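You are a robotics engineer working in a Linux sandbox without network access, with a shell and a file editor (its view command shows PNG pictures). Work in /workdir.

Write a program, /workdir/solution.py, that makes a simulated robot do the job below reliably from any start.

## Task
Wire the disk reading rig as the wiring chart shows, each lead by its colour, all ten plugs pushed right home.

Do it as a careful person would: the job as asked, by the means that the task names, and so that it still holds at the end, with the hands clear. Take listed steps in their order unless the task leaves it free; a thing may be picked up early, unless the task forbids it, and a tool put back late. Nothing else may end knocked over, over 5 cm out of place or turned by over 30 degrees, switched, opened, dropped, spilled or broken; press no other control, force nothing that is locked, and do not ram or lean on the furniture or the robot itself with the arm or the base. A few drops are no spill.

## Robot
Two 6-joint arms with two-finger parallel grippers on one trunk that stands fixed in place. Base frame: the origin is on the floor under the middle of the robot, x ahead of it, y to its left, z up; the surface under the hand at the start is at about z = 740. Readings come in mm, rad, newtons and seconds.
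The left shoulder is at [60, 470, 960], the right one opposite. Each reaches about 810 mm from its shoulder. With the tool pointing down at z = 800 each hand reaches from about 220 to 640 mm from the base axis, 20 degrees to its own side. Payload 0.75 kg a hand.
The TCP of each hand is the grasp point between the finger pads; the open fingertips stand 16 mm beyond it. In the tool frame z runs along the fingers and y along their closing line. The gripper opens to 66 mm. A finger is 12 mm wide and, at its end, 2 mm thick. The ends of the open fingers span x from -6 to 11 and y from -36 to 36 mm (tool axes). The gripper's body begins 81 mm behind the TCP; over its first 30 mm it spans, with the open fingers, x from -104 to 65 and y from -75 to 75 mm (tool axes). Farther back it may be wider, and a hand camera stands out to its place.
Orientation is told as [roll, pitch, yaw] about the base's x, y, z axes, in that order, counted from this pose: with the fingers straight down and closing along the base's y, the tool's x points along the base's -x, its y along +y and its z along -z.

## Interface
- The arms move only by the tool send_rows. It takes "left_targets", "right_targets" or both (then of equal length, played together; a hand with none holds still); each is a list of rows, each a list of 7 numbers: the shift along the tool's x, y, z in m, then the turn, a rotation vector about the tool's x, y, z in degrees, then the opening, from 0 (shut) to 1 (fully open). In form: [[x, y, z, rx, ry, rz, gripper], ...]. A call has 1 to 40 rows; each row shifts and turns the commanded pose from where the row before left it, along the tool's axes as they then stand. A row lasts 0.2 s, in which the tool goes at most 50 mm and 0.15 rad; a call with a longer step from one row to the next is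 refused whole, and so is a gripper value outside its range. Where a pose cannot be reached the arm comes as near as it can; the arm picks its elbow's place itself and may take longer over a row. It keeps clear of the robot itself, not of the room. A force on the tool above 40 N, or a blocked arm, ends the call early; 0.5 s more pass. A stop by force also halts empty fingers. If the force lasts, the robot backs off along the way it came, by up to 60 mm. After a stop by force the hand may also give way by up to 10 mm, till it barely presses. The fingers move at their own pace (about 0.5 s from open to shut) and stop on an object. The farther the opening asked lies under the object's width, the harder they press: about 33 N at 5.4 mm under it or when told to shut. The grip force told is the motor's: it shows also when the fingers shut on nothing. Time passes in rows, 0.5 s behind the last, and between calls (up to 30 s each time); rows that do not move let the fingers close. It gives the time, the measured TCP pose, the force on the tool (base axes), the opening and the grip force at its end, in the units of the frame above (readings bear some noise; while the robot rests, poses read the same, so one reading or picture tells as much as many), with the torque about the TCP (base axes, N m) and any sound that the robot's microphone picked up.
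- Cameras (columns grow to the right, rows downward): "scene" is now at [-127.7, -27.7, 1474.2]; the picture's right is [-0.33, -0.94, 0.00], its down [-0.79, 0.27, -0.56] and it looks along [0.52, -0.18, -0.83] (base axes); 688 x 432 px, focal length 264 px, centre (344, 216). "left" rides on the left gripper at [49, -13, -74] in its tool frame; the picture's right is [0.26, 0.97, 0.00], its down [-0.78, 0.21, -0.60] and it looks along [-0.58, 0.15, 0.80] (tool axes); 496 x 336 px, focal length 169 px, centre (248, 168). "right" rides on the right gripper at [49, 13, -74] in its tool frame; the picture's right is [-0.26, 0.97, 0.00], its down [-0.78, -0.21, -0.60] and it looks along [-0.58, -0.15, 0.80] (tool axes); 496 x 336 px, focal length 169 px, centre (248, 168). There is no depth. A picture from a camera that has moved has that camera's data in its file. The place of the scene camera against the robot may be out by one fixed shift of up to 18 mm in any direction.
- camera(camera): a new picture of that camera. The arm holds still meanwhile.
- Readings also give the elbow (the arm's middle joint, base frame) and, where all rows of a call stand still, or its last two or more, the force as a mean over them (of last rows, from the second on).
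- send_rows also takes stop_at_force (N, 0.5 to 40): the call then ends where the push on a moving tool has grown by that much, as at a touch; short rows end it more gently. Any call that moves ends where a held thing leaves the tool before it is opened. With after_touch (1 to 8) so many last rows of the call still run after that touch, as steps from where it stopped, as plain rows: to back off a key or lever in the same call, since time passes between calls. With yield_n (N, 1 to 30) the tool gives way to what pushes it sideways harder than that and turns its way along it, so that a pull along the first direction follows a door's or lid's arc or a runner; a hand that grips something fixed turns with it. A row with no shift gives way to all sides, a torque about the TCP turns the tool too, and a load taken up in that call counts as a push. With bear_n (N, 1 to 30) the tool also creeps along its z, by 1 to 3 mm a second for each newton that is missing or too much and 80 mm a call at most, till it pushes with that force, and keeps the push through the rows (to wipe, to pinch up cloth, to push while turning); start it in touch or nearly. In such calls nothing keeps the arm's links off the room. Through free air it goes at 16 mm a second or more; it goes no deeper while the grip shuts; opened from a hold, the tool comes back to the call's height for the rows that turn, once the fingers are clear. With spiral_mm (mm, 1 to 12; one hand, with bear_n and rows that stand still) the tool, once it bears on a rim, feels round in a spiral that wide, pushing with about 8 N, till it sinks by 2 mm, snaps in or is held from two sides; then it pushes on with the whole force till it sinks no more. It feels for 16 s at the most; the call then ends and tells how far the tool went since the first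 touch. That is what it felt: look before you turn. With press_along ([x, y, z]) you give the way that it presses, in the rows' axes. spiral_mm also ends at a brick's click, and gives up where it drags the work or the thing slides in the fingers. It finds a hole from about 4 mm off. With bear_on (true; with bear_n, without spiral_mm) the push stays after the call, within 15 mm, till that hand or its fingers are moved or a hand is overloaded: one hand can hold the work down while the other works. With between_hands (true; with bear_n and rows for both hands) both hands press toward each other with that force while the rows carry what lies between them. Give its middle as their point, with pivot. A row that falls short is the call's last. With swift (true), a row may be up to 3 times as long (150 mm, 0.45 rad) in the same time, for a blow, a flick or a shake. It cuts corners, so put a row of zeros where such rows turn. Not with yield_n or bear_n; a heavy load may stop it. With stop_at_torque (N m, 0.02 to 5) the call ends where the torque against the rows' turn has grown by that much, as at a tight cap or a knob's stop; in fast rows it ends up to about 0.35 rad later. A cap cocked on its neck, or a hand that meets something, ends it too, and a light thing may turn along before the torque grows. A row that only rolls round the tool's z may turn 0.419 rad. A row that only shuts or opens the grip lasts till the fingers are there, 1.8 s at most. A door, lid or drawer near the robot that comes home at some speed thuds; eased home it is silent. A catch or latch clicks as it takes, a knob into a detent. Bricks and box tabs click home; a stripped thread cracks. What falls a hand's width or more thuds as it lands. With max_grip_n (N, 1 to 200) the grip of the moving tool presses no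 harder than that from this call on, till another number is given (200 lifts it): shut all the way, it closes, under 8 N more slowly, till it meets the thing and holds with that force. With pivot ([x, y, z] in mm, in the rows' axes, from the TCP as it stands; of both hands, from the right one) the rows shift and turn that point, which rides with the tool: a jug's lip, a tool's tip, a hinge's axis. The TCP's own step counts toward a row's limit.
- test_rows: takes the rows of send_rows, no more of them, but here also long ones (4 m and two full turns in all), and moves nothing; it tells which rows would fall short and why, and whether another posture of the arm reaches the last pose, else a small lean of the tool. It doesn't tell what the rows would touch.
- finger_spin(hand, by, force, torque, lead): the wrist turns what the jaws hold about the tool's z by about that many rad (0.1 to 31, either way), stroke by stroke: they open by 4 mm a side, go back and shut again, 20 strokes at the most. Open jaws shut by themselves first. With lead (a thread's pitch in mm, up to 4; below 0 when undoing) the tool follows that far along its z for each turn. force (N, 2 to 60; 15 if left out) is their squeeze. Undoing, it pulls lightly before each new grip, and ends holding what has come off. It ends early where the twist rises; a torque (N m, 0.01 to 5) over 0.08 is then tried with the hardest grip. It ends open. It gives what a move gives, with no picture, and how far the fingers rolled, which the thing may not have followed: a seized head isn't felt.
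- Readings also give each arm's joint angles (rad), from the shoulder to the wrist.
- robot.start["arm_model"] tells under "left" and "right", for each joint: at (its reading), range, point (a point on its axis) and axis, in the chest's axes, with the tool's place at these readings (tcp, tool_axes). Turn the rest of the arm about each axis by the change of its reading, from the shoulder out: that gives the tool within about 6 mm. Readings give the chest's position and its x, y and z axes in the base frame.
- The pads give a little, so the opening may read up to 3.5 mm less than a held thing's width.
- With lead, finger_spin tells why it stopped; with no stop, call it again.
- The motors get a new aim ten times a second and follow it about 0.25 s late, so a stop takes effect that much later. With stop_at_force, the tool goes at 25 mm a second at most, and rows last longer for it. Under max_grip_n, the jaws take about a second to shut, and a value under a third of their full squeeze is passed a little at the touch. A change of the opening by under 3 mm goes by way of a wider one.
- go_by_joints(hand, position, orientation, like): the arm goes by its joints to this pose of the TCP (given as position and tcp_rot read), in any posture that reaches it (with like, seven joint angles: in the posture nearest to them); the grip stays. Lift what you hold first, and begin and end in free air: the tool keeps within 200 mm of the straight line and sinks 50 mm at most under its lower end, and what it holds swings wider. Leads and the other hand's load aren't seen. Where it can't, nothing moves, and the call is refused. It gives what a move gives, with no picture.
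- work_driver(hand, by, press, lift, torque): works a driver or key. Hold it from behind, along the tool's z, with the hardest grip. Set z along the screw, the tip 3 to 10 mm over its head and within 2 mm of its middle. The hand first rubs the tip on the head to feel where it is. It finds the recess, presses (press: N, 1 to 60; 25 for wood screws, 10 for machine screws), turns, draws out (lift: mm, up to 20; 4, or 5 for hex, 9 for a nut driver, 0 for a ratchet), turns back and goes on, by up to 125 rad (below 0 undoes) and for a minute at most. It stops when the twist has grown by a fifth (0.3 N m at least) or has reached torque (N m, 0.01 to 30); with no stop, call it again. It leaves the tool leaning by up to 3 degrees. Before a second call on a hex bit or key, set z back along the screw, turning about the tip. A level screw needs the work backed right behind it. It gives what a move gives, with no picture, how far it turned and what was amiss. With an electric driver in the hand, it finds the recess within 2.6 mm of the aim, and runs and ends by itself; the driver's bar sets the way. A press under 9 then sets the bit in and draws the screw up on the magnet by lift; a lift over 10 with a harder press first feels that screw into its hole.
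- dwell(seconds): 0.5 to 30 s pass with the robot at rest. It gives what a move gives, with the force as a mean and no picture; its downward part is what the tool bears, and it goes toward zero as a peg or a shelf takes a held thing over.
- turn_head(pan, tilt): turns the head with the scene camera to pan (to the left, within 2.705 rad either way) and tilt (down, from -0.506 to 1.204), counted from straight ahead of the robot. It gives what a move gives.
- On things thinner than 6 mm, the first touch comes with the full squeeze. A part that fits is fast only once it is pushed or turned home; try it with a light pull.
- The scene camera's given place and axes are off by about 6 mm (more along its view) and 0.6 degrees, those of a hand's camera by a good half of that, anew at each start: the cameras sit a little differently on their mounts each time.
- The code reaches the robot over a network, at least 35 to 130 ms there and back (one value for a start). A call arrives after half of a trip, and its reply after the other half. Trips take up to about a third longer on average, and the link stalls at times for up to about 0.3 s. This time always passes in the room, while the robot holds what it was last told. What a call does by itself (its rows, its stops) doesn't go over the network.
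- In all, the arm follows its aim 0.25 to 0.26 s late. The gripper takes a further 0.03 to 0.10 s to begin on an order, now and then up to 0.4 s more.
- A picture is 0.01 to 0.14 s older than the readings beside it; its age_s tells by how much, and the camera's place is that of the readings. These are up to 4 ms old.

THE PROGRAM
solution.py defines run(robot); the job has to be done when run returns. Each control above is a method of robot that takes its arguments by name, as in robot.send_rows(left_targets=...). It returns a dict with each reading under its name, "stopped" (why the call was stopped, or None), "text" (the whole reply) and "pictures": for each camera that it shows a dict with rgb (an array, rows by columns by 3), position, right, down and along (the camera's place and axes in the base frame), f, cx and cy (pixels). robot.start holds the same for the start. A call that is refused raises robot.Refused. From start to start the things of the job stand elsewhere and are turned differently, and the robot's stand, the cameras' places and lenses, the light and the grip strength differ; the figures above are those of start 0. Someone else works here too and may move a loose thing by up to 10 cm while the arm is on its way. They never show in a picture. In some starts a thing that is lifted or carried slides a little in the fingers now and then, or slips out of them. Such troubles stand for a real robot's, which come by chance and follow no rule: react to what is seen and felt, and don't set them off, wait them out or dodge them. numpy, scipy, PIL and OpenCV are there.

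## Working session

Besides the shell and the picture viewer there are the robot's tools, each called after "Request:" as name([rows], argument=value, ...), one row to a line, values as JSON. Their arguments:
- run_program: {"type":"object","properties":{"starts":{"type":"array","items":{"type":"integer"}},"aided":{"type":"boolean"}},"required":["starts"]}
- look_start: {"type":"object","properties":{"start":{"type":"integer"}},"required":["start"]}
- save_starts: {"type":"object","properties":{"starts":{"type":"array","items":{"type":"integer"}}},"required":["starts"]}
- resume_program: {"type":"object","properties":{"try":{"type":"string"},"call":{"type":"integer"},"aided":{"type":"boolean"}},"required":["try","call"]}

Start 0 reads:
time_s: 0.0
left_position: [321.8, 148.7, 1009.9]
left_tcp_rot: [0.007, 0.005, -0.003]
left_ft_force: [0.5, 0.4, 0.3]
left_wrist_torque: [-0.01, -0.02, 0.01]
left_grip_width: 66.0
left_grip_force: 0.1
left_joint angles: [0.887, 0.201, 0.0, 1.48, 0.0, 1.471, 0.883]
left_elbow: [134.8, 378.1, 1242.1]
right_position: [364.0, -206.2, 1040.7]
right_tcp_rot: [-0.009, 0.009, 0.002]
right_ft_force: [0.7, -0.4, -0.5]
right_wrist_torque: [0.04, -0.01, 0.05]
right_grip_width: 66.0
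right_grip_force: 0.0
right_joint angles: [0.716, 0.155, 0.0, 1.44, 0.0, 1.56, 0.712]
right_elbow: [139.0, -401.0, 1246.9]
chest position: [0.2, 0.0, 960.0]
chest axes: [[1.0, 0.0, 0.0], [0.0, 1.0, 0.0], [0.0, 0.0, 1.0]]
head pan, tilt: [-0.335, 0.983]
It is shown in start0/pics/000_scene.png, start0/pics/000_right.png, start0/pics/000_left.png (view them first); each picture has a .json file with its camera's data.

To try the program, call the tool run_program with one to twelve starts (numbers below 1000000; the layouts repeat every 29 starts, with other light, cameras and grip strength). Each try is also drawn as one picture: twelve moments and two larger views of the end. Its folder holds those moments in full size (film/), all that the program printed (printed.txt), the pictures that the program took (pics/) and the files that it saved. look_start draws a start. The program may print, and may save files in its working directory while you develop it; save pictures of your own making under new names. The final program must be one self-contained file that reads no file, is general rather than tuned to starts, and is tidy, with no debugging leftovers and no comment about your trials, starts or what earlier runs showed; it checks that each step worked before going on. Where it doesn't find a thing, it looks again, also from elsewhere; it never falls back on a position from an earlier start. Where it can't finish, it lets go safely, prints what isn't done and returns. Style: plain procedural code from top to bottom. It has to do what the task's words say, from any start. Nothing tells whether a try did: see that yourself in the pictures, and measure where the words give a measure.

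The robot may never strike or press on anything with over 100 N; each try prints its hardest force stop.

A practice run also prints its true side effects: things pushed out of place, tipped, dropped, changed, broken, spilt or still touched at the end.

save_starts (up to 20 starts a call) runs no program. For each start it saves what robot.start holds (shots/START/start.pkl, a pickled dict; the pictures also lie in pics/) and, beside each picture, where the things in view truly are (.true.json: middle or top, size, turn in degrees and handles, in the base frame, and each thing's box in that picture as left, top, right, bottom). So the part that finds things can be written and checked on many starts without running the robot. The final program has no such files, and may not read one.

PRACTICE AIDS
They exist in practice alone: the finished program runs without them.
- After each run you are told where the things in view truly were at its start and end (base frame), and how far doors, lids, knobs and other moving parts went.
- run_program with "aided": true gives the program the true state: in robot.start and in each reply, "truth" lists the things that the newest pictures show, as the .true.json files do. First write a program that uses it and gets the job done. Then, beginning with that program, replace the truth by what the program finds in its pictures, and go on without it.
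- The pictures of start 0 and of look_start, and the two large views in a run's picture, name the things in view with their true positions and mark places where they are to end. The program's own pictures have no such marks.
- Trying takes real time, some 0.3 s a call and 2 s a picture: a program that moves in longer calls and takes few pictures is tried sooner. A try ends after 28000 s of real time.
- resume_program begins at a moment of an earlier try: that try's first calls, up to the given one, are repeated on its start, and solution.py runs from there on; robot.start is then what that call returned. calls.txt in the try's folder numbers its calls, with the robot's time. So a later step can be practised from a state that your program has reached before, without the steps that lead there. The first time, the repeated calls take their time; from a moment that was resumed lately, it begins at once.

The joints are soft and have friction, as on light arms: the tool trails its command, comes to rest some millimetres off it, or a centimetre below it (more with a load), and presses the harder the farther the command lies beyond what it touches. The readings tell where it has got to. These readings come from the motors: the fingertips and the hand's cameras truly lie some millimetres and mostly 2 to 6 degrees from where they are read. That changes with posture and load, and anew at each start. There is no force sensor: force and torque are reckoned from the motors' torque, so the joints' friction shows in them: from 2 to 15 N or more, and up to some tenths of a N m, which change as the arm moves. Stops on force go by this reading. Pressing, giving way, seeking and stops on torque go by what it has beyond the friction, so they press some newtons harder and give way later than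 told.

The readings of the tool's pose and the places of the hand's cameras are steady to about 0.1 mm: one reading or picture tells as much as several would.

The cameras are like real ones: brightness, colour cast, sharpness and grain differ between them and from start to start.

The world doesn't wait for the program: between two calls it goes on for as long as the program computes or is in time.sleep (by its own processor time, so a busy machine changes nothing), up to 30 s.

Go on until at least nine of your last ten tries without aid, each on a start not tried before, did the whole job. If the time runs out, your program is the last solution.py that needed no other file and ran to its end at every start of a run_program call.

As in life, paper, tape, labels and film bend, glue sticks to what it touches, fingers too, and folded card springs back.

```bash
cd /workdir; ls -laR . | head -50; cat start0/pics/*.json
```

```text
.:
total 16
drwxr-xr-x  4 agent agent 4096 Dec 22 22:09 .
drwxr-xr-x 22 root  root  4096 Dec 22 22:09 ..
drwxr-xr-x  2 agent agent 4096 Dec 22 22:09 pics
drwxr-xr-x  3 agent agent 4096 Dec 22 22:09 start0

./pics:
total 8
drwxr-xr-x 2 agent agent 4096 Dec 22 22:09 .
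drwxr-xr-x 4 agent agent 4096 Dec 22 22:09 ..

./start0:
total 12
drwxr-xr-x 3 agent agent 4096 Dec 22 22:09 .
drwxr-xr-x 4 agent agent 4096 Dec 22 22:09 ..
drwxr-xr-x 2 agent agent 4096 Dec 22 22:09 pics

./start0/pics:
total 928
drwxr-xr-x 2 agent agent   4096 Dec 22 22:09 .
drwxr-xr-x 3 agent agent   4096 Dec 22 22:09 ..
-rw-r--r-- 1 agent agent    195 Jan  1  1970 000_left.json
-rw-r--r-- 1 agent agent 259396 Jan  1  1970 000_left.png
-rw-r--r-- 1 agent agent    197 Jan  1  1970 000_right.json
-rw-r--r-- 1 agent agent 241268 Jan  1  1970 000_right.png
-rw-r--r-- 1 agent agent    198 Jan  1  1970 000_scene.json
-rw-r--r-- 1 agent agent 424279 Jan  1  1970 000_scene.png
{"position": [273.8, 135.7, 1083.4], "right": [-0.253, 0.9674, 0.0085], "down": [0.7793, 0.1985, 0.5944], "along": [0.5733, 0.1571, -0.8042], "f": 169.4, "cx": 248.0, "cy": 168.0, "age_s": 0.045}{"position": [315.8, -192.9, 1114.3], "right": [0.2546, 0.967, -0.0105], "down": [0.7807, -0.199, 0.5923], "along": [0.5707, -0.1589, -0.8056], "f": 169.4, "cx": 248.0, "cy": 168.0, "age_s": 0.046}{"position": [-127.7, -27.7, 1474.2], "right": [-0.3296, -0.9441, 0.0], "down": [-0.7851, 0.2741, -0.5554], "along": [0.5244, -0.1831, -0.8316], "f": 264.5, "cx": 344.0, "cy": 216.0, "age_s": 0.041}
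```

View /workdir/start0/pics/000_scene.png

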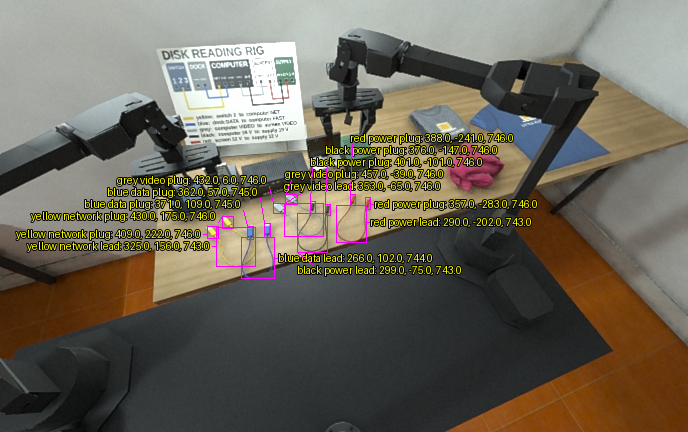

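View /workdir/start0/pics/000_right.png

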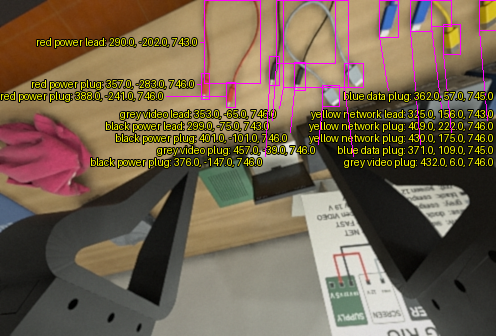

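View /workdir/start0/pics/000_left.png

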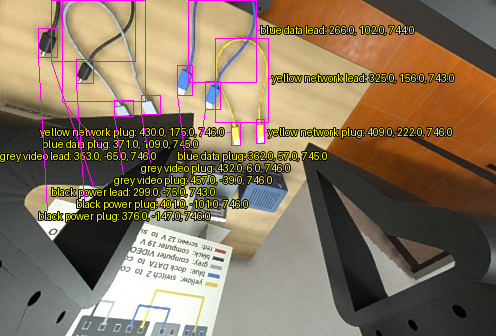

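Request:
save_starts(starts=[0,1,2,3,4,5,6,7,8,9,10,11,12,13,14,15,16,17,18,19])

```text
shots/0: start.pkl, pics/000_scene.true.json, pics/000_right.true.json, pics/000_left.true.json
shots/1: start.pkl, pics/000_scene.true.json, pics/000_right.true.json, pics/000_left.true.json
shots/2: start.pkl, pics/000_scene.true.json, pics/000_right.true.json, pics/000_left.true.json
shots/3: start.pkl, pics/000_scene.true.json, pics/000_right.true.json, pics/000_left.true.json
shots/4: start.pkl, pics/000_scene.true.json, pics/000_right.true.json, pics/000_left.true.json
shots/5: start.pkl, pics/000_scene.true.json, pics/000_right.true.json, pics/000_left.true.json
shots/6: start.pkl, pics/000_scene.true.json, pics/000_right.true.json, pics/000_left.true.json
shots/7: start.pkl, pics/000_scene.true.json, pics/000_right.true.json, pics/000_left.true.json
shots/8: start.pkl, pics/000_scene.true.json, pics/000_right.true.json, pics/000_left.true.json
shots/9: start.pkl, pics/000_scene.true.json, pics/000_right.true.json, pics/000_left.true.json
shots/10: start.pkl, pics/000_scene.true.json, pics/000_right.true.json, pics/000_left.true.json
shots/11: start.pkl, pics/000_scene.true.json, pics/000_right.true.json, pics/000_left.true.json
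shots/12: start.pkl, pics/000_scene.true.json, pics/000_right.true.json, pics/000_left.true.json
shots/13: start.pkl, pics/000_scene.true.json, pics/000_right.true.json, pics/000_left.true.json
shots/14: start.pkl, pics/000_scene.true.json, pics/000_right.true.json, pics/000_left.true.json
shots/15: start.pkl, pics/000_scene.true.json, pics/000_right.true.json, pics/000_left.true.json
shots/16: start.pkl, pics/000_scene.true.json, pics/000_right.true.json, pics/000_left.true.json
shots/17: start.pkl, pics/000_scene.true.json, pics/000_right.true.json, pics/000_left.true.json
shots/18: start.pkl, pics/000_scene.true.json, pics/000_right.true.json, pics/000_left.true.json
shots/19: start.pkl, pics/000_scene.true.json, pics/000_right.true.json, pics/000_left.true.json
```

```bash
cd /workdir; nproc; free -g; python3 -V; python3 -c "import cv2,numpy,scipy,PIL;print(cv2.__version__,numpy.__version__,scipy.__version__,PIL.__version__)"; pip list 2>/dev/null; fc-list | head
```

```text
2
               total        used        free      shared  buff/cache   available
Mem:               3           0           3           0           0           3
Swap:              0           0           0
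Python 3.13.15
4.12.0 2.3.5 1.16.1 12.3.0bash: fc-list: command not found
```

```bash
cd /workdir; mkdir -p v; python3 -c "
import cv2,numpy as np
ims=[cv2.imread(f'shots/{i}/pics/000_scene.png') for i in range(20)]
print([i.shape for i in ims])
cv2.imwrite('v/a.png',cv2.resize(ims[0],None,fx=2.5,fy=2.5,interpolation=cv2.INTER_CUBIC))
for k in range(3):
    s=ims[1+6*k:7+6*k]
    cv2.imwrite(f'v/m{k}.png',np.vstack([np.hstack(s[2*j:2*j+2]) for j in range(3)]))
"
```

```text
[(432, 688, 3), (432, 688, 3), (432, 688, 3), (432, 688, 3), (432, 688, 3), (432, 688, 3), (432, 688, 3), (432, 688, 3), (432, 688, 3), (432, 688, 3), (432, 688, 3), (432, 688, 3), (432, 688, 3), (432, 688, 3), (432, 688, 3), (432, 688, 3), (432, 688, 3), (432, 688, 3), (432, 688, 3), (432, 688, 3)]
```

View /workdir/v/a.png

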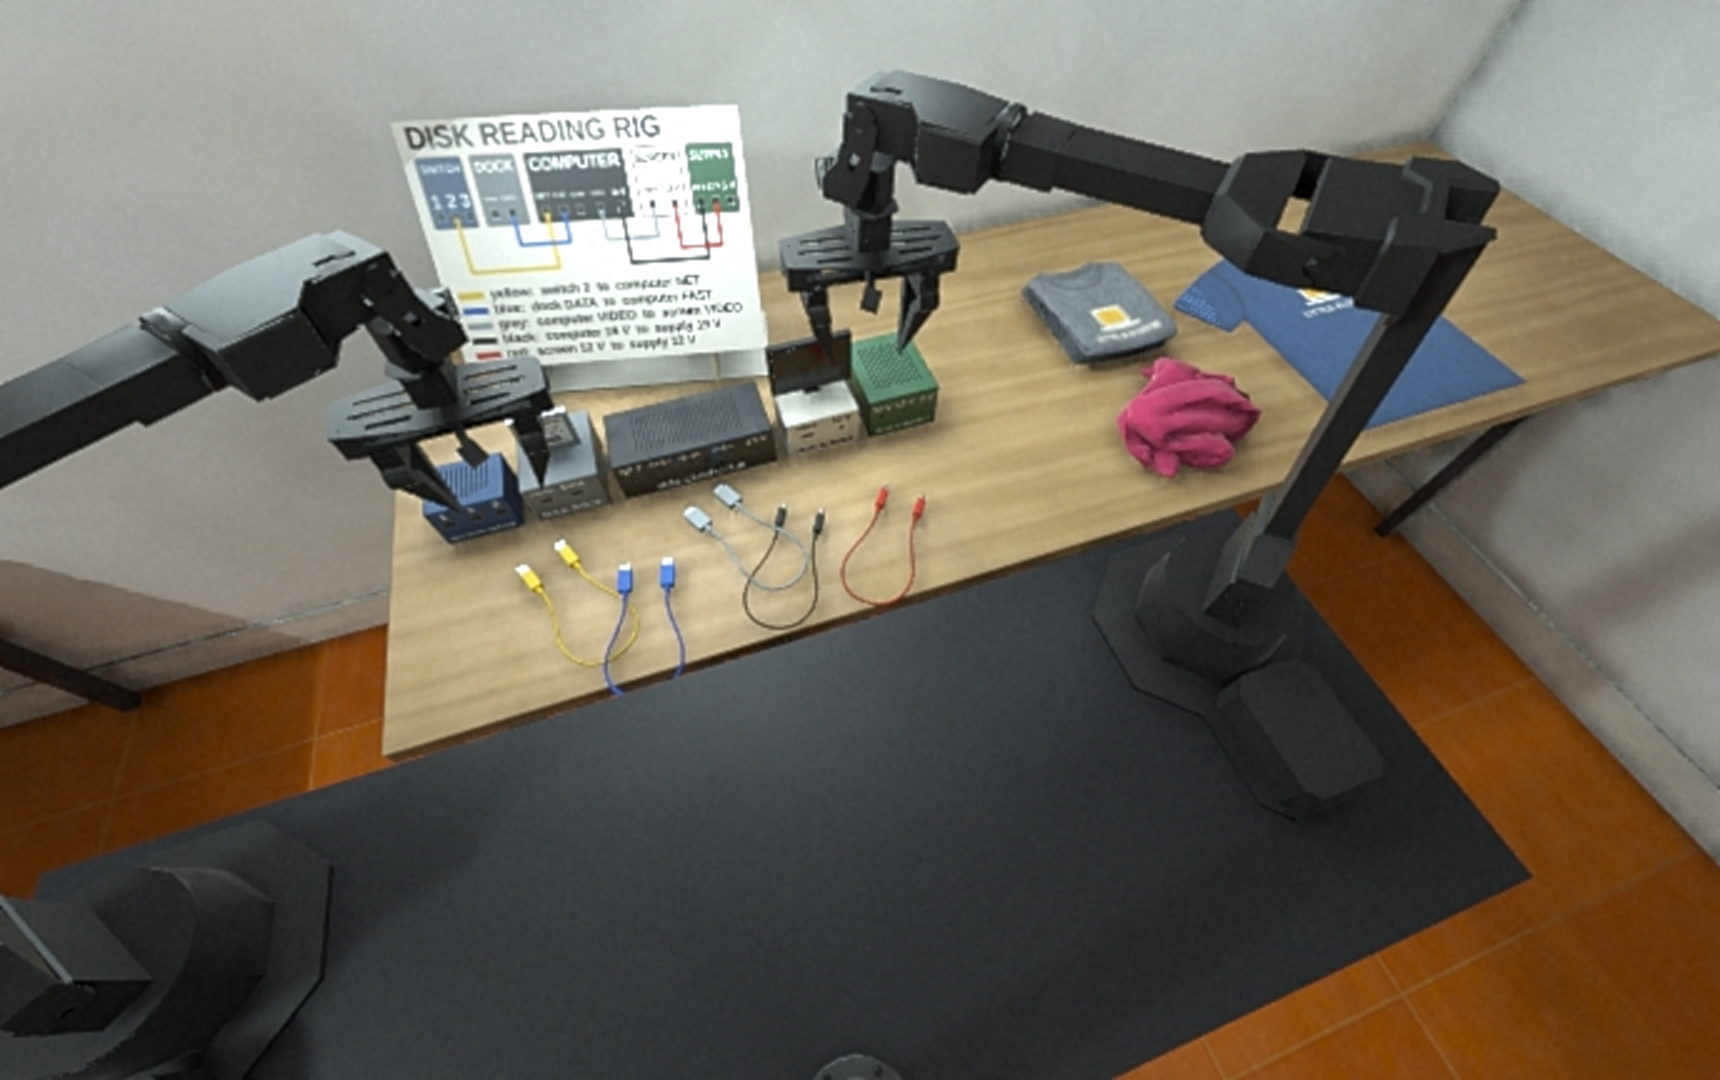

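View /workdir/v/m0.png

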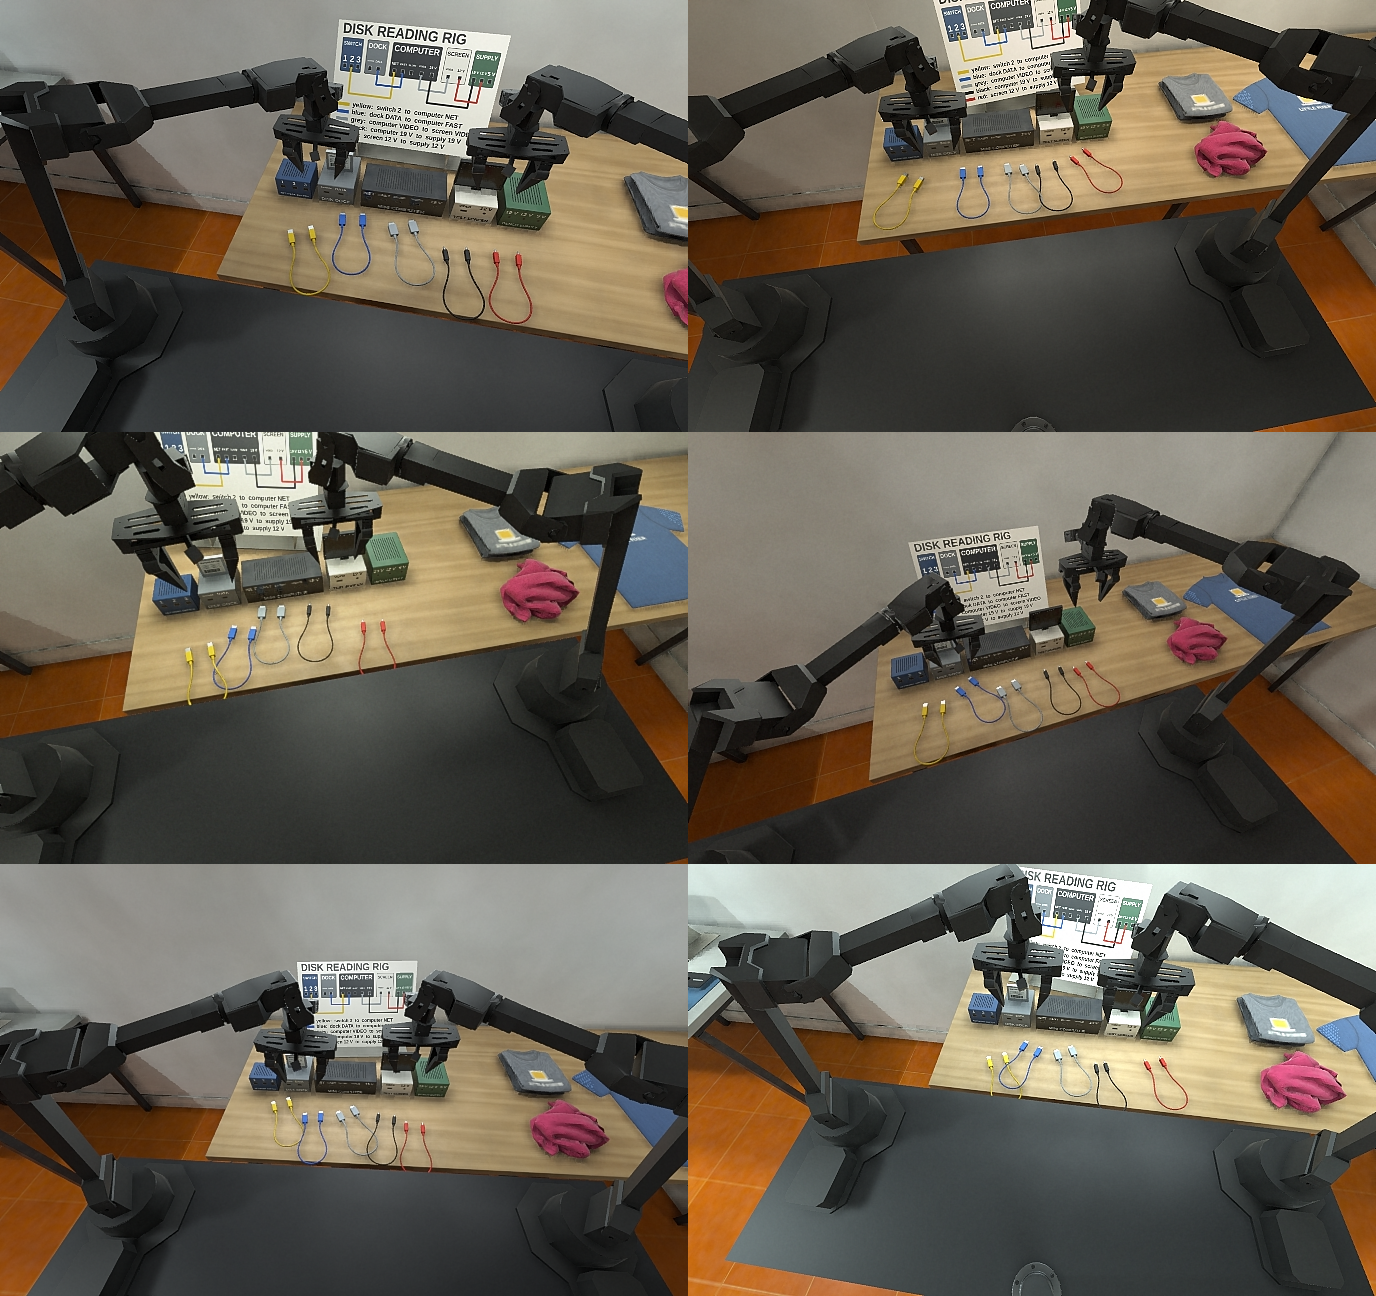

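View /workdir/v/m1.png

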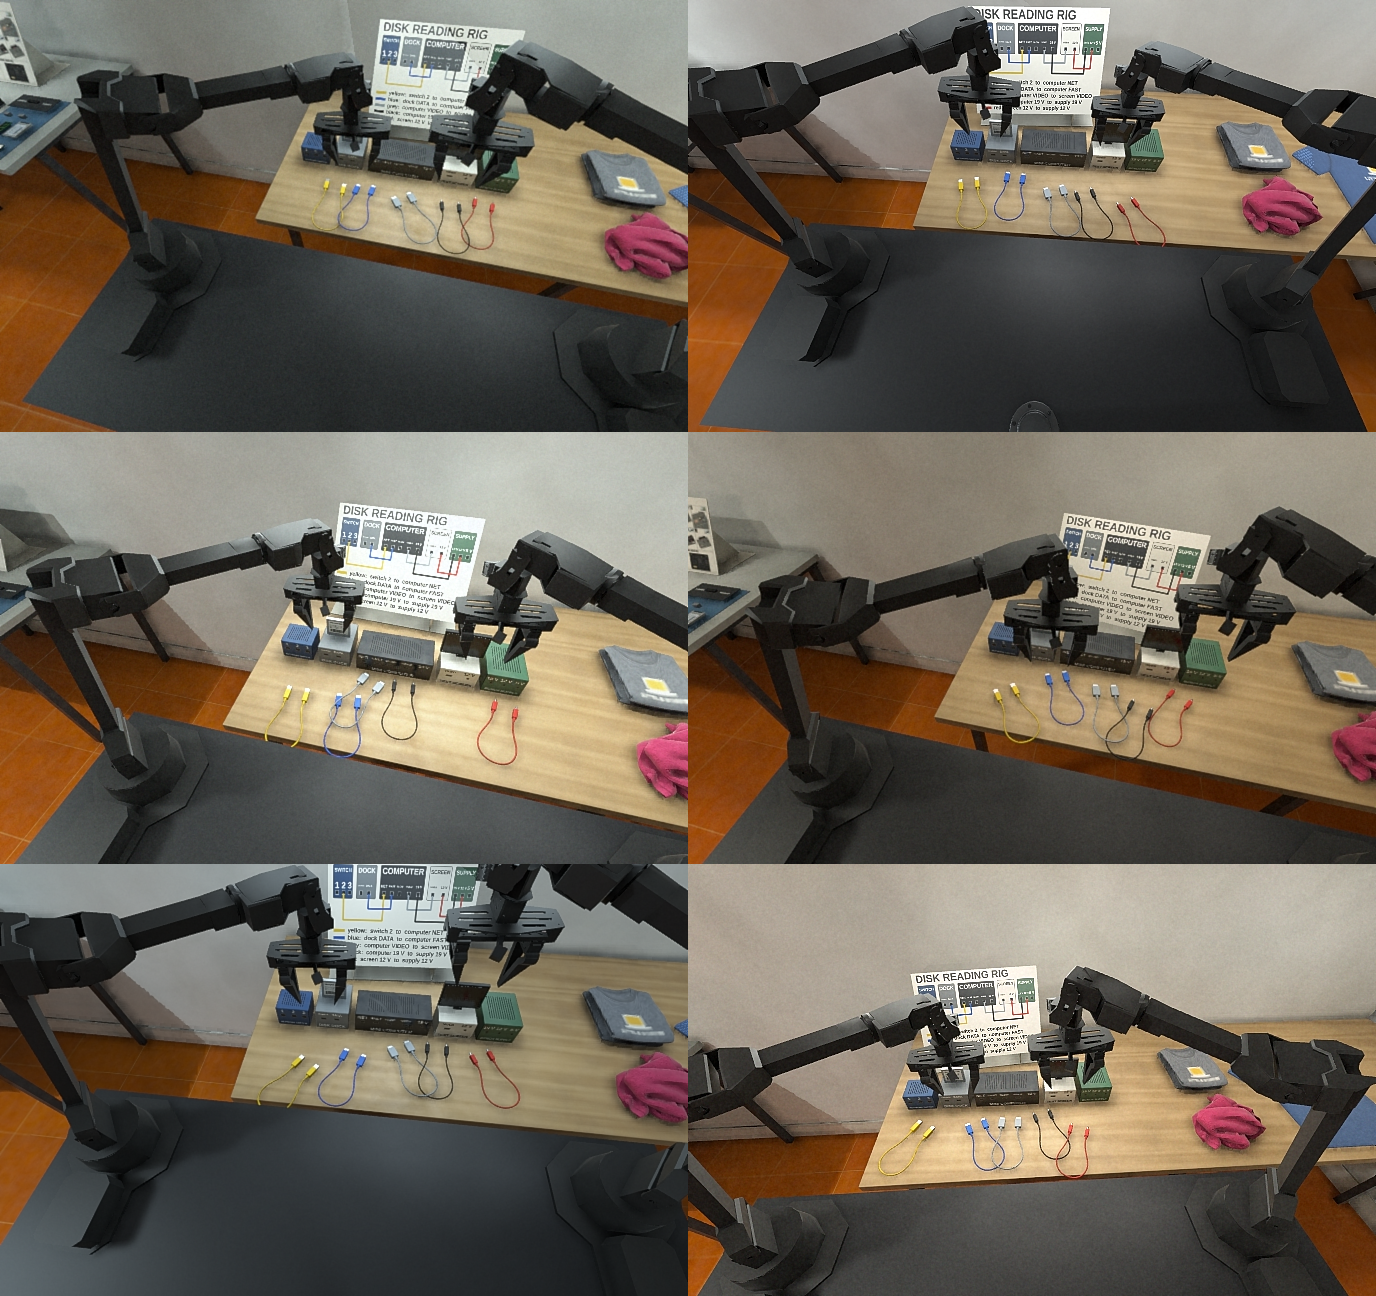

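```bash
cd /workdir; python3 -c "
import json,pickle,numpy as np
for i in range(20):
    d=pickle.load(open(f'shots/{i}/start.pkl','rb'))
    t=json.load(open(f'shots/{i}/pics/000_scene.true.json'))['things']
    p=d['pictures']
    print(i,p['scene']['position'],p['scene']['f'],p['left']['f'],p['right']['f'],d['chest position'],d['head pan, tilt'])
    print('   ',' '.join('%s(%d,%d,%d|%d)'%(x['name'][:3],*x['centre'],x['yaw']+90) for x in t if 'plug' in x['name']), set(x['name'] for x in t if 'plug' not in x['name'] and 'lead' not in x['name']))
"
mkdir -p lib; cat > solution.py <<'E'
import numpy as np, pickle
from scipy.spatial.transform import Rotation as Rot
R0=np.diag([-1.,1,-1])
def pose(r,h):
    return np.array(r[h+'_position'],float), Rot.from_euler('xyz',r[h+'_tcp_rot']).as_matrix()@R0
def ori(pitch,yaw=0,roll=0):
    return Rot.from_euler('z',yaw,degrees=True).as_matrix()@Rot.from_euler('x',roll,degrees=True).as_matrix()@Rot.from_euler('y',-pitch,degrees=True).as_matrix()@R0
def rows_to(p0,R0_,p1,R1,g,step=30,astep=0.1,n=None):
    rv=Rot.from_matrix(R0_.T@R1).as_rotvec()
    n=n or int(max(1,np.ceil(np.linalg.norm(p1-p0)/step),np.ceil(np.linalg.norm(rv)/astep)))
    rows=[];R=R0_
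    for i in range(n):
        rows.append([*(R.T@(p1-p0)/n/1000),*np.degrees(rv/n),g])
        R=R@Rot.from_rotvec(rv/n).as_matrix()
    return [[float(x) for x in r] for r in rows]
def run(robot):
    print([a for a in dir(robot) if not a.startswith('_')])
    r=robot.start
    print(r.keys())
    cmd={h:pose(r,h) for h in('left','right')}
    log=[]
    def go(h,p,R,g=1):
        p=np.array(p,float)
        r=robot.send_rows(**{h+'_targets':rows_to(*cmd[h],p,R,g)})
        cmd[h]=(p,R)
        q,Q=pose(r,h)
        print(h,p,'err',(q-p).round(1),np.degrees(Rot.from_matrix(Q@R.T).as_rotvec()).round(2),r[h+'_ft_force'],r['stopped'],r['time_s'],list(r['pictures']))
        log.append(r)
        return r
    def cam(c):
        r=robot.camera(camera=c); log.append(r); return r
    r=go('left',[380,230,880],ori(25)); print(r['text']); r=cam('left'); print(r['text']); print(r.keys())
    go('right',[380,-230,880],ori(25)); cam('right')
    go('left',[380,230,880],ori(25))
    go('left',[380,230,880],ori(25))
    for y in (240,150,60,10):
        go('left',[450,y,810],ori(30)); cam('left')
    go('left',[400,260,900],ori(30))
    for y in (-240,-150,-60,-10):
        go('right',[450,y,810],ori(30)); cam('right')
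    go('right',[400,-260,900],ori(30),0); cam('right')
    cam('scene')
    pickle.dump(log,open('log.pkl','wb'))
E
```

```text
0 [-127.7  -27.7 1474.2] 264.5 169.4 169.4 [0.2, 0.0, 960.0] [-0.335, 0.983]
    yel(409,222,746|24) yel(430,175,746|25) blu(371,109,745|-9) blu(362,57,745|-11) gre(432,6,746|28) gre(457,-39,746|28) bla(401,-101,746|-29) bla(376,-147,746|-29) red(388,-241,746|-36) red(357,-283,746|-36) set()
1 [-117.8   16.2 1481.7] 357.5 169.4 169.4 [-0.0, 0.1, 960.1] [0.18, 0.895]
    yel(364,244,746|24) yel(385,196,746|24) blu(444,130,745|8) blu(451,79,745|8) gre(434,-1,746|19) gre(451,-50,746|19) bla(384,-132,746|11) bla(392,-183,746|6) red(397,-249,746|3) red(400,-301,746|-3) {'wiring chart'}
2 [-127.4  -12.4 1470.7] 311.1 169.4 169.4 [0.1, 0.2, 960.0] [-0.155, 1.025]
    yel(471,278,746|-26) yel(448,231,746|-26) blu(469,105,745|-1) blu(468,53,745|-1) gre(464,-29,746|3) gre(453,-75,746|11) bla(449,-116,746|3) bla(458,-172,746|4) red(468,-231,746|29) red(493,-277,746|29) set()
3 [-127.5  -15.  1471. ] 322.4 169.4 169.4 [0.0, -0.1, 960.2] [-0.187, 1.019]
    yel(354,293,746|10) yel(360,239,747|9) blu(405,185,745|-16) blu(392,134,745|-15) gre(456,105,746|-9) gre(448,53,746|-9) bla(442,-23,746|-13) bla(430,-73,746|-13) red(359,-156,746|-9) red(351,-207,746|-9) set()
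4 [-115.2  -30.7 1489.9] 274.1 169.4 169.4 [-0.1, -0.2, 960.2] [-0.323, 0.808]
    yel(393,142,746|-8) yel(386,90,746|-8) blu(429,34,745|30) blu(454,-11,745|30) gre(385,-88,746|13) gre(397,-138,746|13) bla(408,-245,746|-2) bla(407,-297,746|-2) red(387,-346,746|11) red(397,-397,746|11) {'wiring chart'}
5 [-111.5    5.1 1488.4] 268.1 169.4 169.4 [-0.1, 0.2, 960.1] [0.052, 0.824]
    yel(424,273,746|22) yel(443,225,746|23) blu(383,162,745|9) blu(393,111,745|2) gre(397,47,746|27) gre(421,1,746|28) bla(399,-78,746|-9) bla(392,-130,746|-9) red(369,-167,746|-5) red(365,-218,746|-5) set()
6 [-128.    10.8 1469.9] 272.7 169.4 169.4 [-0.0, -0.2, 960.1] [0.136, 1.035]
    yel(337,218,746|24) yel(358,171,746|24) blu(417,119,745|-20) blu(400,70,745|-20) gre(393,8,746|21) gre(415,-39,746|23) bla(360,-116,746|12) bla(369,-146,746|17) red(392,-274,746|20) red(410,-322,746|20) set()
7 [-124.1   18.8 1475.2] 287.3 169.4 169.4 [-0.0, -0.2, 960.1] [0.223, 0.97]
    yel(459,210,746|3) yel(448,153,747|2) blu(461,112,745|-9) blu(466,62,745|-8) gre(435,-18,746|32) gre(463,-62,746|32) bla(455,-156,746|6) bla(457,-208,746|4) red(489,-256,746|-9) red(480,-307,746|-10) set()
8 [-127.6    4.8 1469.9] 274.7 169.4 169.4 [-0.0, -0.1, 960.0] [0.061, 1.035]
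    yel(391,275,746|14) yel(403,224,746|14) blu(437,131,745|-4) blu(434,79,745|-3) gre(381,-3,746|17) gre(397,-52,746|17) bla(378,-96,746|18) bla(394,-146,746|18) red(344,-229,746|27) red(368,-275,746|27) {'wiring chart'}
9 [-113.5   21.7 1488.9] 321.6 169.4 169.4 [-0.1, 0.1, 960.0] [0.229, 0.819]
    yel(365,306,746|2) yel(367,254,746|2) blu(375,164,745|5) blu(380,112,745|5) gre(461,112,746|-23) gre(440,64,746|-23) bla(457,24,746|1) bla(458,-28,746|1) red(451,-245,746|-14) red(438,-295,746|-14) set()
10 [-111.9   20.6 1490.8] 319.9 169.4 169.4 [0.2, 0.2, 960.1] [0.213, 0.799]
    yel(386,241,746|37) yel(417,199,746|37) blu(478,113,745|24) blu(499,65,745|24) gre(466,-27,746|12) gre(476,-78,746|12) bla(439,-126,746|-20) bla(421,-175,746|-20) red(502,-235,746|-32) red(475,-279,746|-32) set()
11 [-126.2    9.2 1471.5] 313.7 169.4 169.4 [0.0, -0.1, 960.1] [0.115, 1.016]
    yel(363,185,746|-30) yel(337,140,746|-30) blu(402,62,745|-18) blu(387,12,745|-18) gre(425,-71,746|27) gre(449,-117,746|27) bla(451,-169,746|-4) bla(449,-223,746|-4) red(427,-293,746|20) red(445,-342,746|20) set()
12 [-109.5   -6.1 1491.5] 281.6 169.4 169.4 [-0.1, -0.1, 960.0] [-0.063, 0.792]
    yel(425,324,746|-29) yel(400,279,746|-29) blu(406,157,745|22) blu(425,109,745|20) gre(423,54,746|-6) gre(421,2,746|-3) bla(438,-54,746|14) bla(451,-105,746|15) red(390,-164,746|-20) red(373,-213,746|-20) set()
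13 [-1.1230e+02  1.1000e+00  1.4871e+03] 268.1 169.4 169.4 [0.1, 0.1, 960.2] [0.012, 0.838]
    yel(444,302,746|-7) yel(439,250,746|-5) blu(433,190,745|-14) blu(421,143,745|-18) gre(397,37,746|-12) gre(386,-13,746|-12) bla(458,-98,746|-6) bla(453,-150,746|-6) red(409,-233,746|16) red(423,-283,746|16) set()
14 [-123.5  -14.9 1475.1] 310.1 169.4 169.4 [-0.0, -0.0, 960.0] [-0.178, 0.97]
    yel(395,323,746|24) yel(417,274,747|21) blu(486,246,745|6) blu(492,194,745|6) gre(450,125,746|24) gre(475,78,746|32) bla(490,9,746|-34) bla(460,-41,746|-37) red(462,-130,746|12) red(472,-180,746|12) set()
15 [-134.9   16.2 1464.9] 258.2 169.4 169.4 [-0.1, 0.0, 960.0] [0.22, 1.101]
    yel(401,246,746|7) yel(403,196,747|10) blu(429,157,745|-3) blu(427,105,745|-4) gre(384,18,746|21) gre(403,-30,746|21) bla(448,-72,746|-8) bla(441,-124,746|-8) red(417,-239,746|19) red(434,-288,746|19) set()
16 [-114.    -1.8 1484.8] 329.3 169.4 169.4 [-0.2, 0.2, 959.8] [-0.019, 0.862]
    yel(388,150,746|-33) yel(359,106,746|-33) blu(401,44,745|-6) blu(395,-7,745|-6) gre(359,-59,746|-15) gre(346,-109,746|-15) bla(358,-186,746|-14) bla(345,-236,746|-14) red(374,-311,746|21) red(393,-360,746|21) {'wiring chart'}
17 [-1.0870e+02  4.0000e-01  1.4922e+03] 289.0 169.4 169.4 [-0.1, 0.0, 959.9] [0.005, 0.784]
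    yel(431,219,746|-15) yel(418,169,746|-15) blu(380,106,745|25) blu(408,60,745|26) gre(410,8,746|-12) gre(394,-41,746|-13) bla(457,-144,746|-10) bla(448,-195,746|-10) red(455,-291,746|-9) red(447,-342,746|-9) {'wiring chart'}
18 [-111.9   -3.  1487.7] 344.6 169.4 169.4 [0.0, 0.0, 960.0] [-0.031, 0.833]
    yel(478,322,746|-5) yel(473,270,746|-5) blu(466,201,745|16) blu(473,150,745|18) gre(489,99,746|-24) gre(467,52,746|-25) bla(436,2,746|1) bla(437,-50,746|1) red(368,-64,746|11) red(378,-115,746|11) set()
19 [-113.3   -4.2 1485.7] 325.2 169.4 169.4 [0.0, -0.1, 960.1] [-0.045, 0.852]
    yel(404,261,746|-18) yel(388,211,746|-18) blu(436,158,745|22) blu(455,110,745|22) gre(449,-12,746|-5) gre(445,-64,746|-5) bla(367,-86,746|9) bla(376,-137,746|9) red(414,-216,746|-35) red(384,-259,746|-35) set()
```

Request:
run_program(starts=[0], aided=true)

```text
start 0: the program ran to its end; ended at 21 s after 26 calls; force stops 0; side effects: none; picture: runs/002_start0/film.png
truly, at the start (base frame, mm): yellow network lead middle [325.0, 156.0, 743.0]; yellow network plug middle [409.0, 222.0, 746.0], turned -66.0 degrees; yellow network plug middle [430.0, 175.0, 746.0], turned -65.0 degrees; blue data lead middle [266.0, 102.0, 744.0]; blue data plug middle [371.0, 109.0, 745.0], turned -99.0 degrees; blue data plug middle [362.0, 57.0, 745.0], turned -101.0 degrees; grey video lead middle [353.0, -65.0, 746.0]; grey video plug middle [432.0, 6.0, 746.0], turned -62.0 degrees; grey video plug middle [457.0, -39.0, 746.0], turned -62.0 degrees; black power lead middle [299.0, -75.0, 743.0]; black power plug middle [401.0, -101.0, 746.0], turned -119.0 degrees; black power plug middle [376.0, -147.0, 746.0], turned -119.0 degrees; red power lead middle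 [290.0, -202.0, 743.0]; red power plug middle [388.0, -241.0, 746.0], turned -126.0 degrees; red power plug middle [357.0, -283.0, 746.0], turned -126.0 degrees
truly, at the end (base frame, mm): yellow network lead middle [325.0, 156.0, 743.0]; yellow network plug middle [409.0, 222.0, 746.0], turned -66.0 degrees; yellow network plug middle [430.0, 175.0, 746.0], turned -65.0 degrees; blue data lead middle [266.0, 102.0, 744.0]; blue data plug middle [371.0, 109.0, 745.0], turned -99.0 degrees; blue data plug middle [362.0, 57.0, 745.0], turned -101.0 degrees; grey video lead middle [353.0, -65.0, 746.0]; grey video plug middle [432.0, 6.0, 746.0], turned -62.0 degrees; grey video plug middle [457.0, -39.0, 746.0], turned -62.0 degrees; black power lead middle [299.0, -75.0, 743.0]; black power plug middle [401.0, -101.0, 746.0], turned -119.0 degrees; black power plug middle [376.0, -147.0, 746.0], turned -119.0 degrees; red power lead middle [290.0, -202.0, 743.0]; red power plug middle [388.0, -241.0, 746.0], turned -126.0 degrees; red power plug middle [357.0, -283.0, 746.0], turned -126.0 degrees; wiring chart middle [782.0, 35.0, 906.0], turned -102.0 degrees
_force', 'left_wrist_torque', 'left_grip_width', 'left_grip_force', 'left_joint angles', 'left_elbow', 'right_position', 'right_tcp_rot', 'right_ft_force', 'right_wrist_torque', 'right_grip_width', 'right_grip_force', 'right_joint angles', 'right_elbow', 'chest position', 'chest axes', 'head pan, tilt', 'truth', 'pictures', 'arm_model'])
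left [380. 230. 880.] err [ 2.5 -2.2  1.2] [-0.36  0.08  0.  ] [1.1, -1.2, 1.1] None 1.9 []
time_s: 1.9
left_position: [382.5, 227.8, 881.2]
left_tcp_rot: [-0.007, -0.435, 0.003]
left_ft_force: [1.1, -1.2, 1.1]
left_wrist_torque: [0.08, 0.05, 0.1]
left_grip_width: 66.0
left_grip_force: 0.1
left_joint angles: [0.791, 0.148, 0.0, 2.089, -0.51, 0.649, 1.161]
left_elbow: [132.9, 397.0, 1248.2]
right_position: [364.0, -206.3, 1040.5]
right_tcp_rot: [-0.009, 0.009, 0.002]
right_ft_force: [1.0, 0.6, 0.6]
right_wrist_torque: [-0.04, 0.05, -0.02]
right_grip_width: 66.0
right_grip_force: 0.1
right_joint angles: [0.716, 0.155, 0.0, 1.44, 0.0, 1.56, 0.712]
right_elbow: [139.0, -401.0, 1246.9]
left joints allow a turn about the tool's z of: [4.189, -1.92]
chest position: [0.2, 0.0, 960.0]
chest axes: [[1.0, 0.0, 0.0], [0.0, 1.0, 0.0], [0.0, 0.0, 1.0]]
head pan, tilt: [-0.335, 0.983]
taken
dict_keys(['stopped', 'text', 'taken', 'truth', 'pictures'])
right [ 380. -230.  880.] err [3.2 3.5 7.8] [ 0.72 -0.5  -0.46] [1.3, 0.7, 1.9] None 3.8 []
left [380. 230. 880.] err [ 2.7 -1.7  0.9] [-0.26 -0.04 -0.12] [1.1, -1.2, 0.7] None 4.6 []
left [380. 230. 880.] err [ 2.7 -1.6  0.7] [-0.26 -0.04 -0.01] [0.3, -0.9, 0.1] None 5.4 []
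left [450. 240. 810.] err [-1.8 -0.8  4.3] [-0.35  0.38  0.2 ] [-3.2, 2.2, 1.9] None 6.8 []
left [450. 150. 810.] err [0.4 0.2 4.9] [-0.55  0.09  0.09] [-3.6, 3.0, 0.9] None 8.1 []
left [450.  60. 810.] err [0.9 2.2 3.3] [-0.35 -0.31  0.09] [-4.0, 5.1, 2.2] None 9.3 []
left [450.  10. 810.] err [0.7 1.1 4.1] [-0.25 -0.2   0.09] [-4.6, 6.1, 1.3] None 10.4 []
left [400. 260. 900.] err [-0.1 -1.6 -7.5] [0.55 0.72 0.08] [3.5, -3.4, -0.2] None 13.1 []
right [ 450. -240.  810.] err [-2.1  0.5  3. ] [ 0.25 -0.02 -0.03] [-3.7, -2.5, 2.4] None 14.6 []
right [ 450. -150.  810.] err [ 0.  -1.8  3.1] [ 0.35 -0.31 -0.09] [-4.5, -3.8, 0.8] None 15.9 []
right [450. -60. 810.] err [ 3.4 -4.2  3. ] [ 0.2  -0.25 -0.06] [-4.4, -6.1, 1.8] None 17.2 []
right [450. -10. 810.] err [ 1.7 -3.1  1.8] [-0.   -0.31 -0.23] [-5.0, -8.3, 1.0] None 18.4 []
right [ 400. -260.  900.] err [ 2.4  1.9 -5.2] [-0.5   0.38 -0.4 ] [3.3, 3.4, -1.1] None 21.1 []
```

```bash
cd /workdir; ls -R runs/002_start0 | head -100; cat runs/002_start0/calls.txt | cut -c1-200; head -c 800 runs/002_start0/printed.txt; ls
```

```text
runs/002_start0:
calls.txt
film
film.png
log.pkl
pics
printed.txt
solution.py

runs/002_start0/film:
00_0s.png
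01_5s.png
02_5s.png
03_10s.png
04_10s.png
05_16s.png
06_16s.png
07_21s.png
08_21s.png
09_21s.png
10_21s.png
11_21s.png

runs/002_start0/pics:
000_left.json
000_left.png
000_right.json
000_right.png
000_scene.json
000_scene.png
002_left.json
002_left.png
004_right.json
004_right.png
009_left.json
009_left.png
011_left.json
011_left.png
013_left.json
013_left.png
015_left.json
015_left.png
019_right.json
019_right.png
022_right.json
022_right.png
024_right.json
024_right.png
026_right.json
026_right.png
029_right.json
029_right.png
030_scene.json
030_scene.png
1 1.9 s send_rows
2 2.0 s camera
3 3.8 s send_rows
4 3.8 s camera
5 4.6 s send_rows
6 5.4 s send_rows
7 6.8 s send_rows
8 6.9 s camera
9 8.1 s send_rows
10 8.1 s camera
11 9.3 s send_rows
12 9.4 s camera
13 10.4 s send_rows
14 10.5 s camera
15 13.1 s send_rows
16 14.6 s send_rows
17 14.7 s camera
18 15.9 s send_rows
19 16.0 s camera
20 17.2 s send_rows
21 17.2 s camera
22 18.4 s send_rows
23 18.5 s camera
24 21.1 s send_rows
25 21.2 s camera
26 21.3 s camera
['Refused', 'start']
dict_keys(['stopped', 'text', 'time_s', 'left_position', 'left_tcp_rot', 'left_ft_force', 'left_wrist_torque', 'left_grip_width', 'left_grip_force', 'left_joint angles', 'left_elbow', 'right_position', 'right_tcp_rot', 'right_ft_force', 'right_wrist_torque', 'right_grip_width', 'right_grip_force', 'right_joint angles', 'right_elbow', 'chest position', 'chest axes', 'head pan, tilt', 'truth', 'pictures', 'arm_model'])
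left [380. 230. 880.] err [ 2.5 -2.2  1.2] [-0.36  0.08  0.  ] [1.1, -1.2, 1.1] None 1.9 []
time_s: 1.9
left_position: [382.5, 227.8, 881.2]
left_tcp_rot: [-0.007, -0.435, 0.003]
left_ft_force: [1.1, -1.2, 1.1]
left_wrist_torque: [0.08, 0.05, 0.1]
left_grip_width: 66.0
left_grip_force: 0.1
left_joint angles: [0.791, 0.148, 0.0, 2.089, -0.51, 0.649, 1.161]
lib
pics
runs
shots
solution.py
start0
v
```

View /workdir/runs/002_start0/film.png

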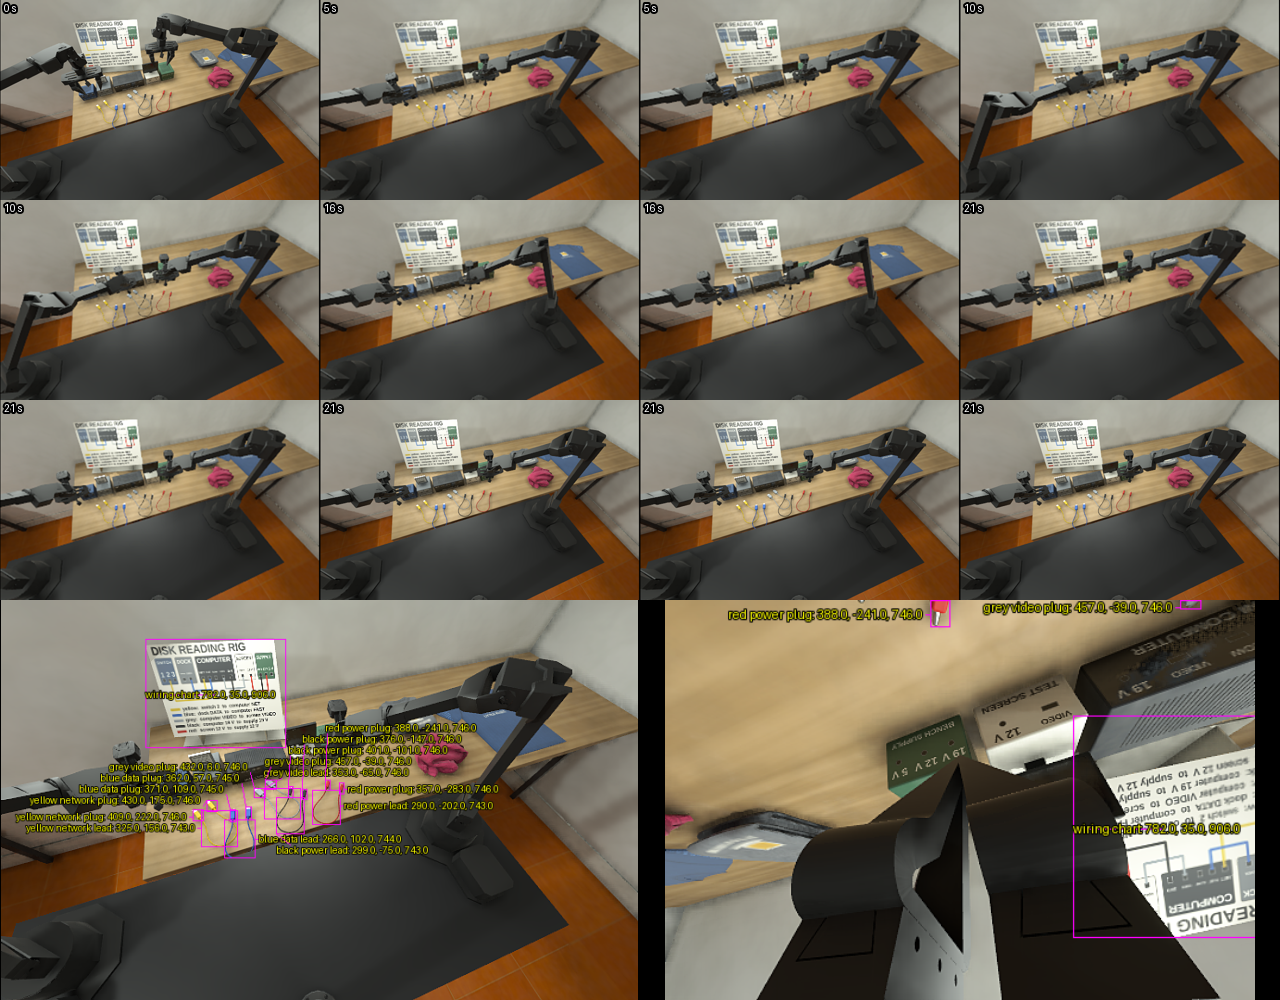

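```bash
cd /workdir; cat > lib/mont.py <<'E'
import sys,cv2,numpy as np
def mont(ims,cols,out=None,scale=1,labels=None):
    ims=[cv2.resize(i,None,fx=scale,fy=scale,interpolation=cv2.INTER_CUBIC if scale>1 else cv2.INTER_AREA) if scale!=1 else i.copy() for i in ims]
    ims=[cv2.cvtColor(i,cv2.COLOR_GRAY2BGR) if i.ndim==2 else i for i in ims]
    h=max(i.shape[0] for i in ims);w=max(i.shape[1] for i in ims)
    rows=-(-len(ims)//cols)
    M=np.zeros((rows*h,cols*w,3),np.uint8)
    for k,i in enumerate(ims):
        if labels: cv2.putText(i,str(labels[k]),(3,13),0,0.45,(0,255,255),1)
        M[k//cols*h:k//cols*h+i.shape[0],k%cols*w:k%cols*w+i.shape[1]]=i
    if out: cv2.imwrite(out,M)
    return M
if __name__=='__main__':
    cols=int(sys.argv[1]);sc=float(sys.argv[2]);fs=sys.argv[3:]
    ims=[cv2.imread(f) for f in fs]
    ims=[i[::-1,::-1].copy() if i.shape[:2]==(336,496) else i for i in ims]
    mont(ims,cols,'/workdir/v/a.png',sc,[f.split('/')[-1][:-4] for f in fs])
E
P=runs/002_start0/pics; python3 lib/mont.py 2 1.7 $P/{009_left,011_left,013_left,019_right,022_right,024_right}.png
```

```text
(no output)
```

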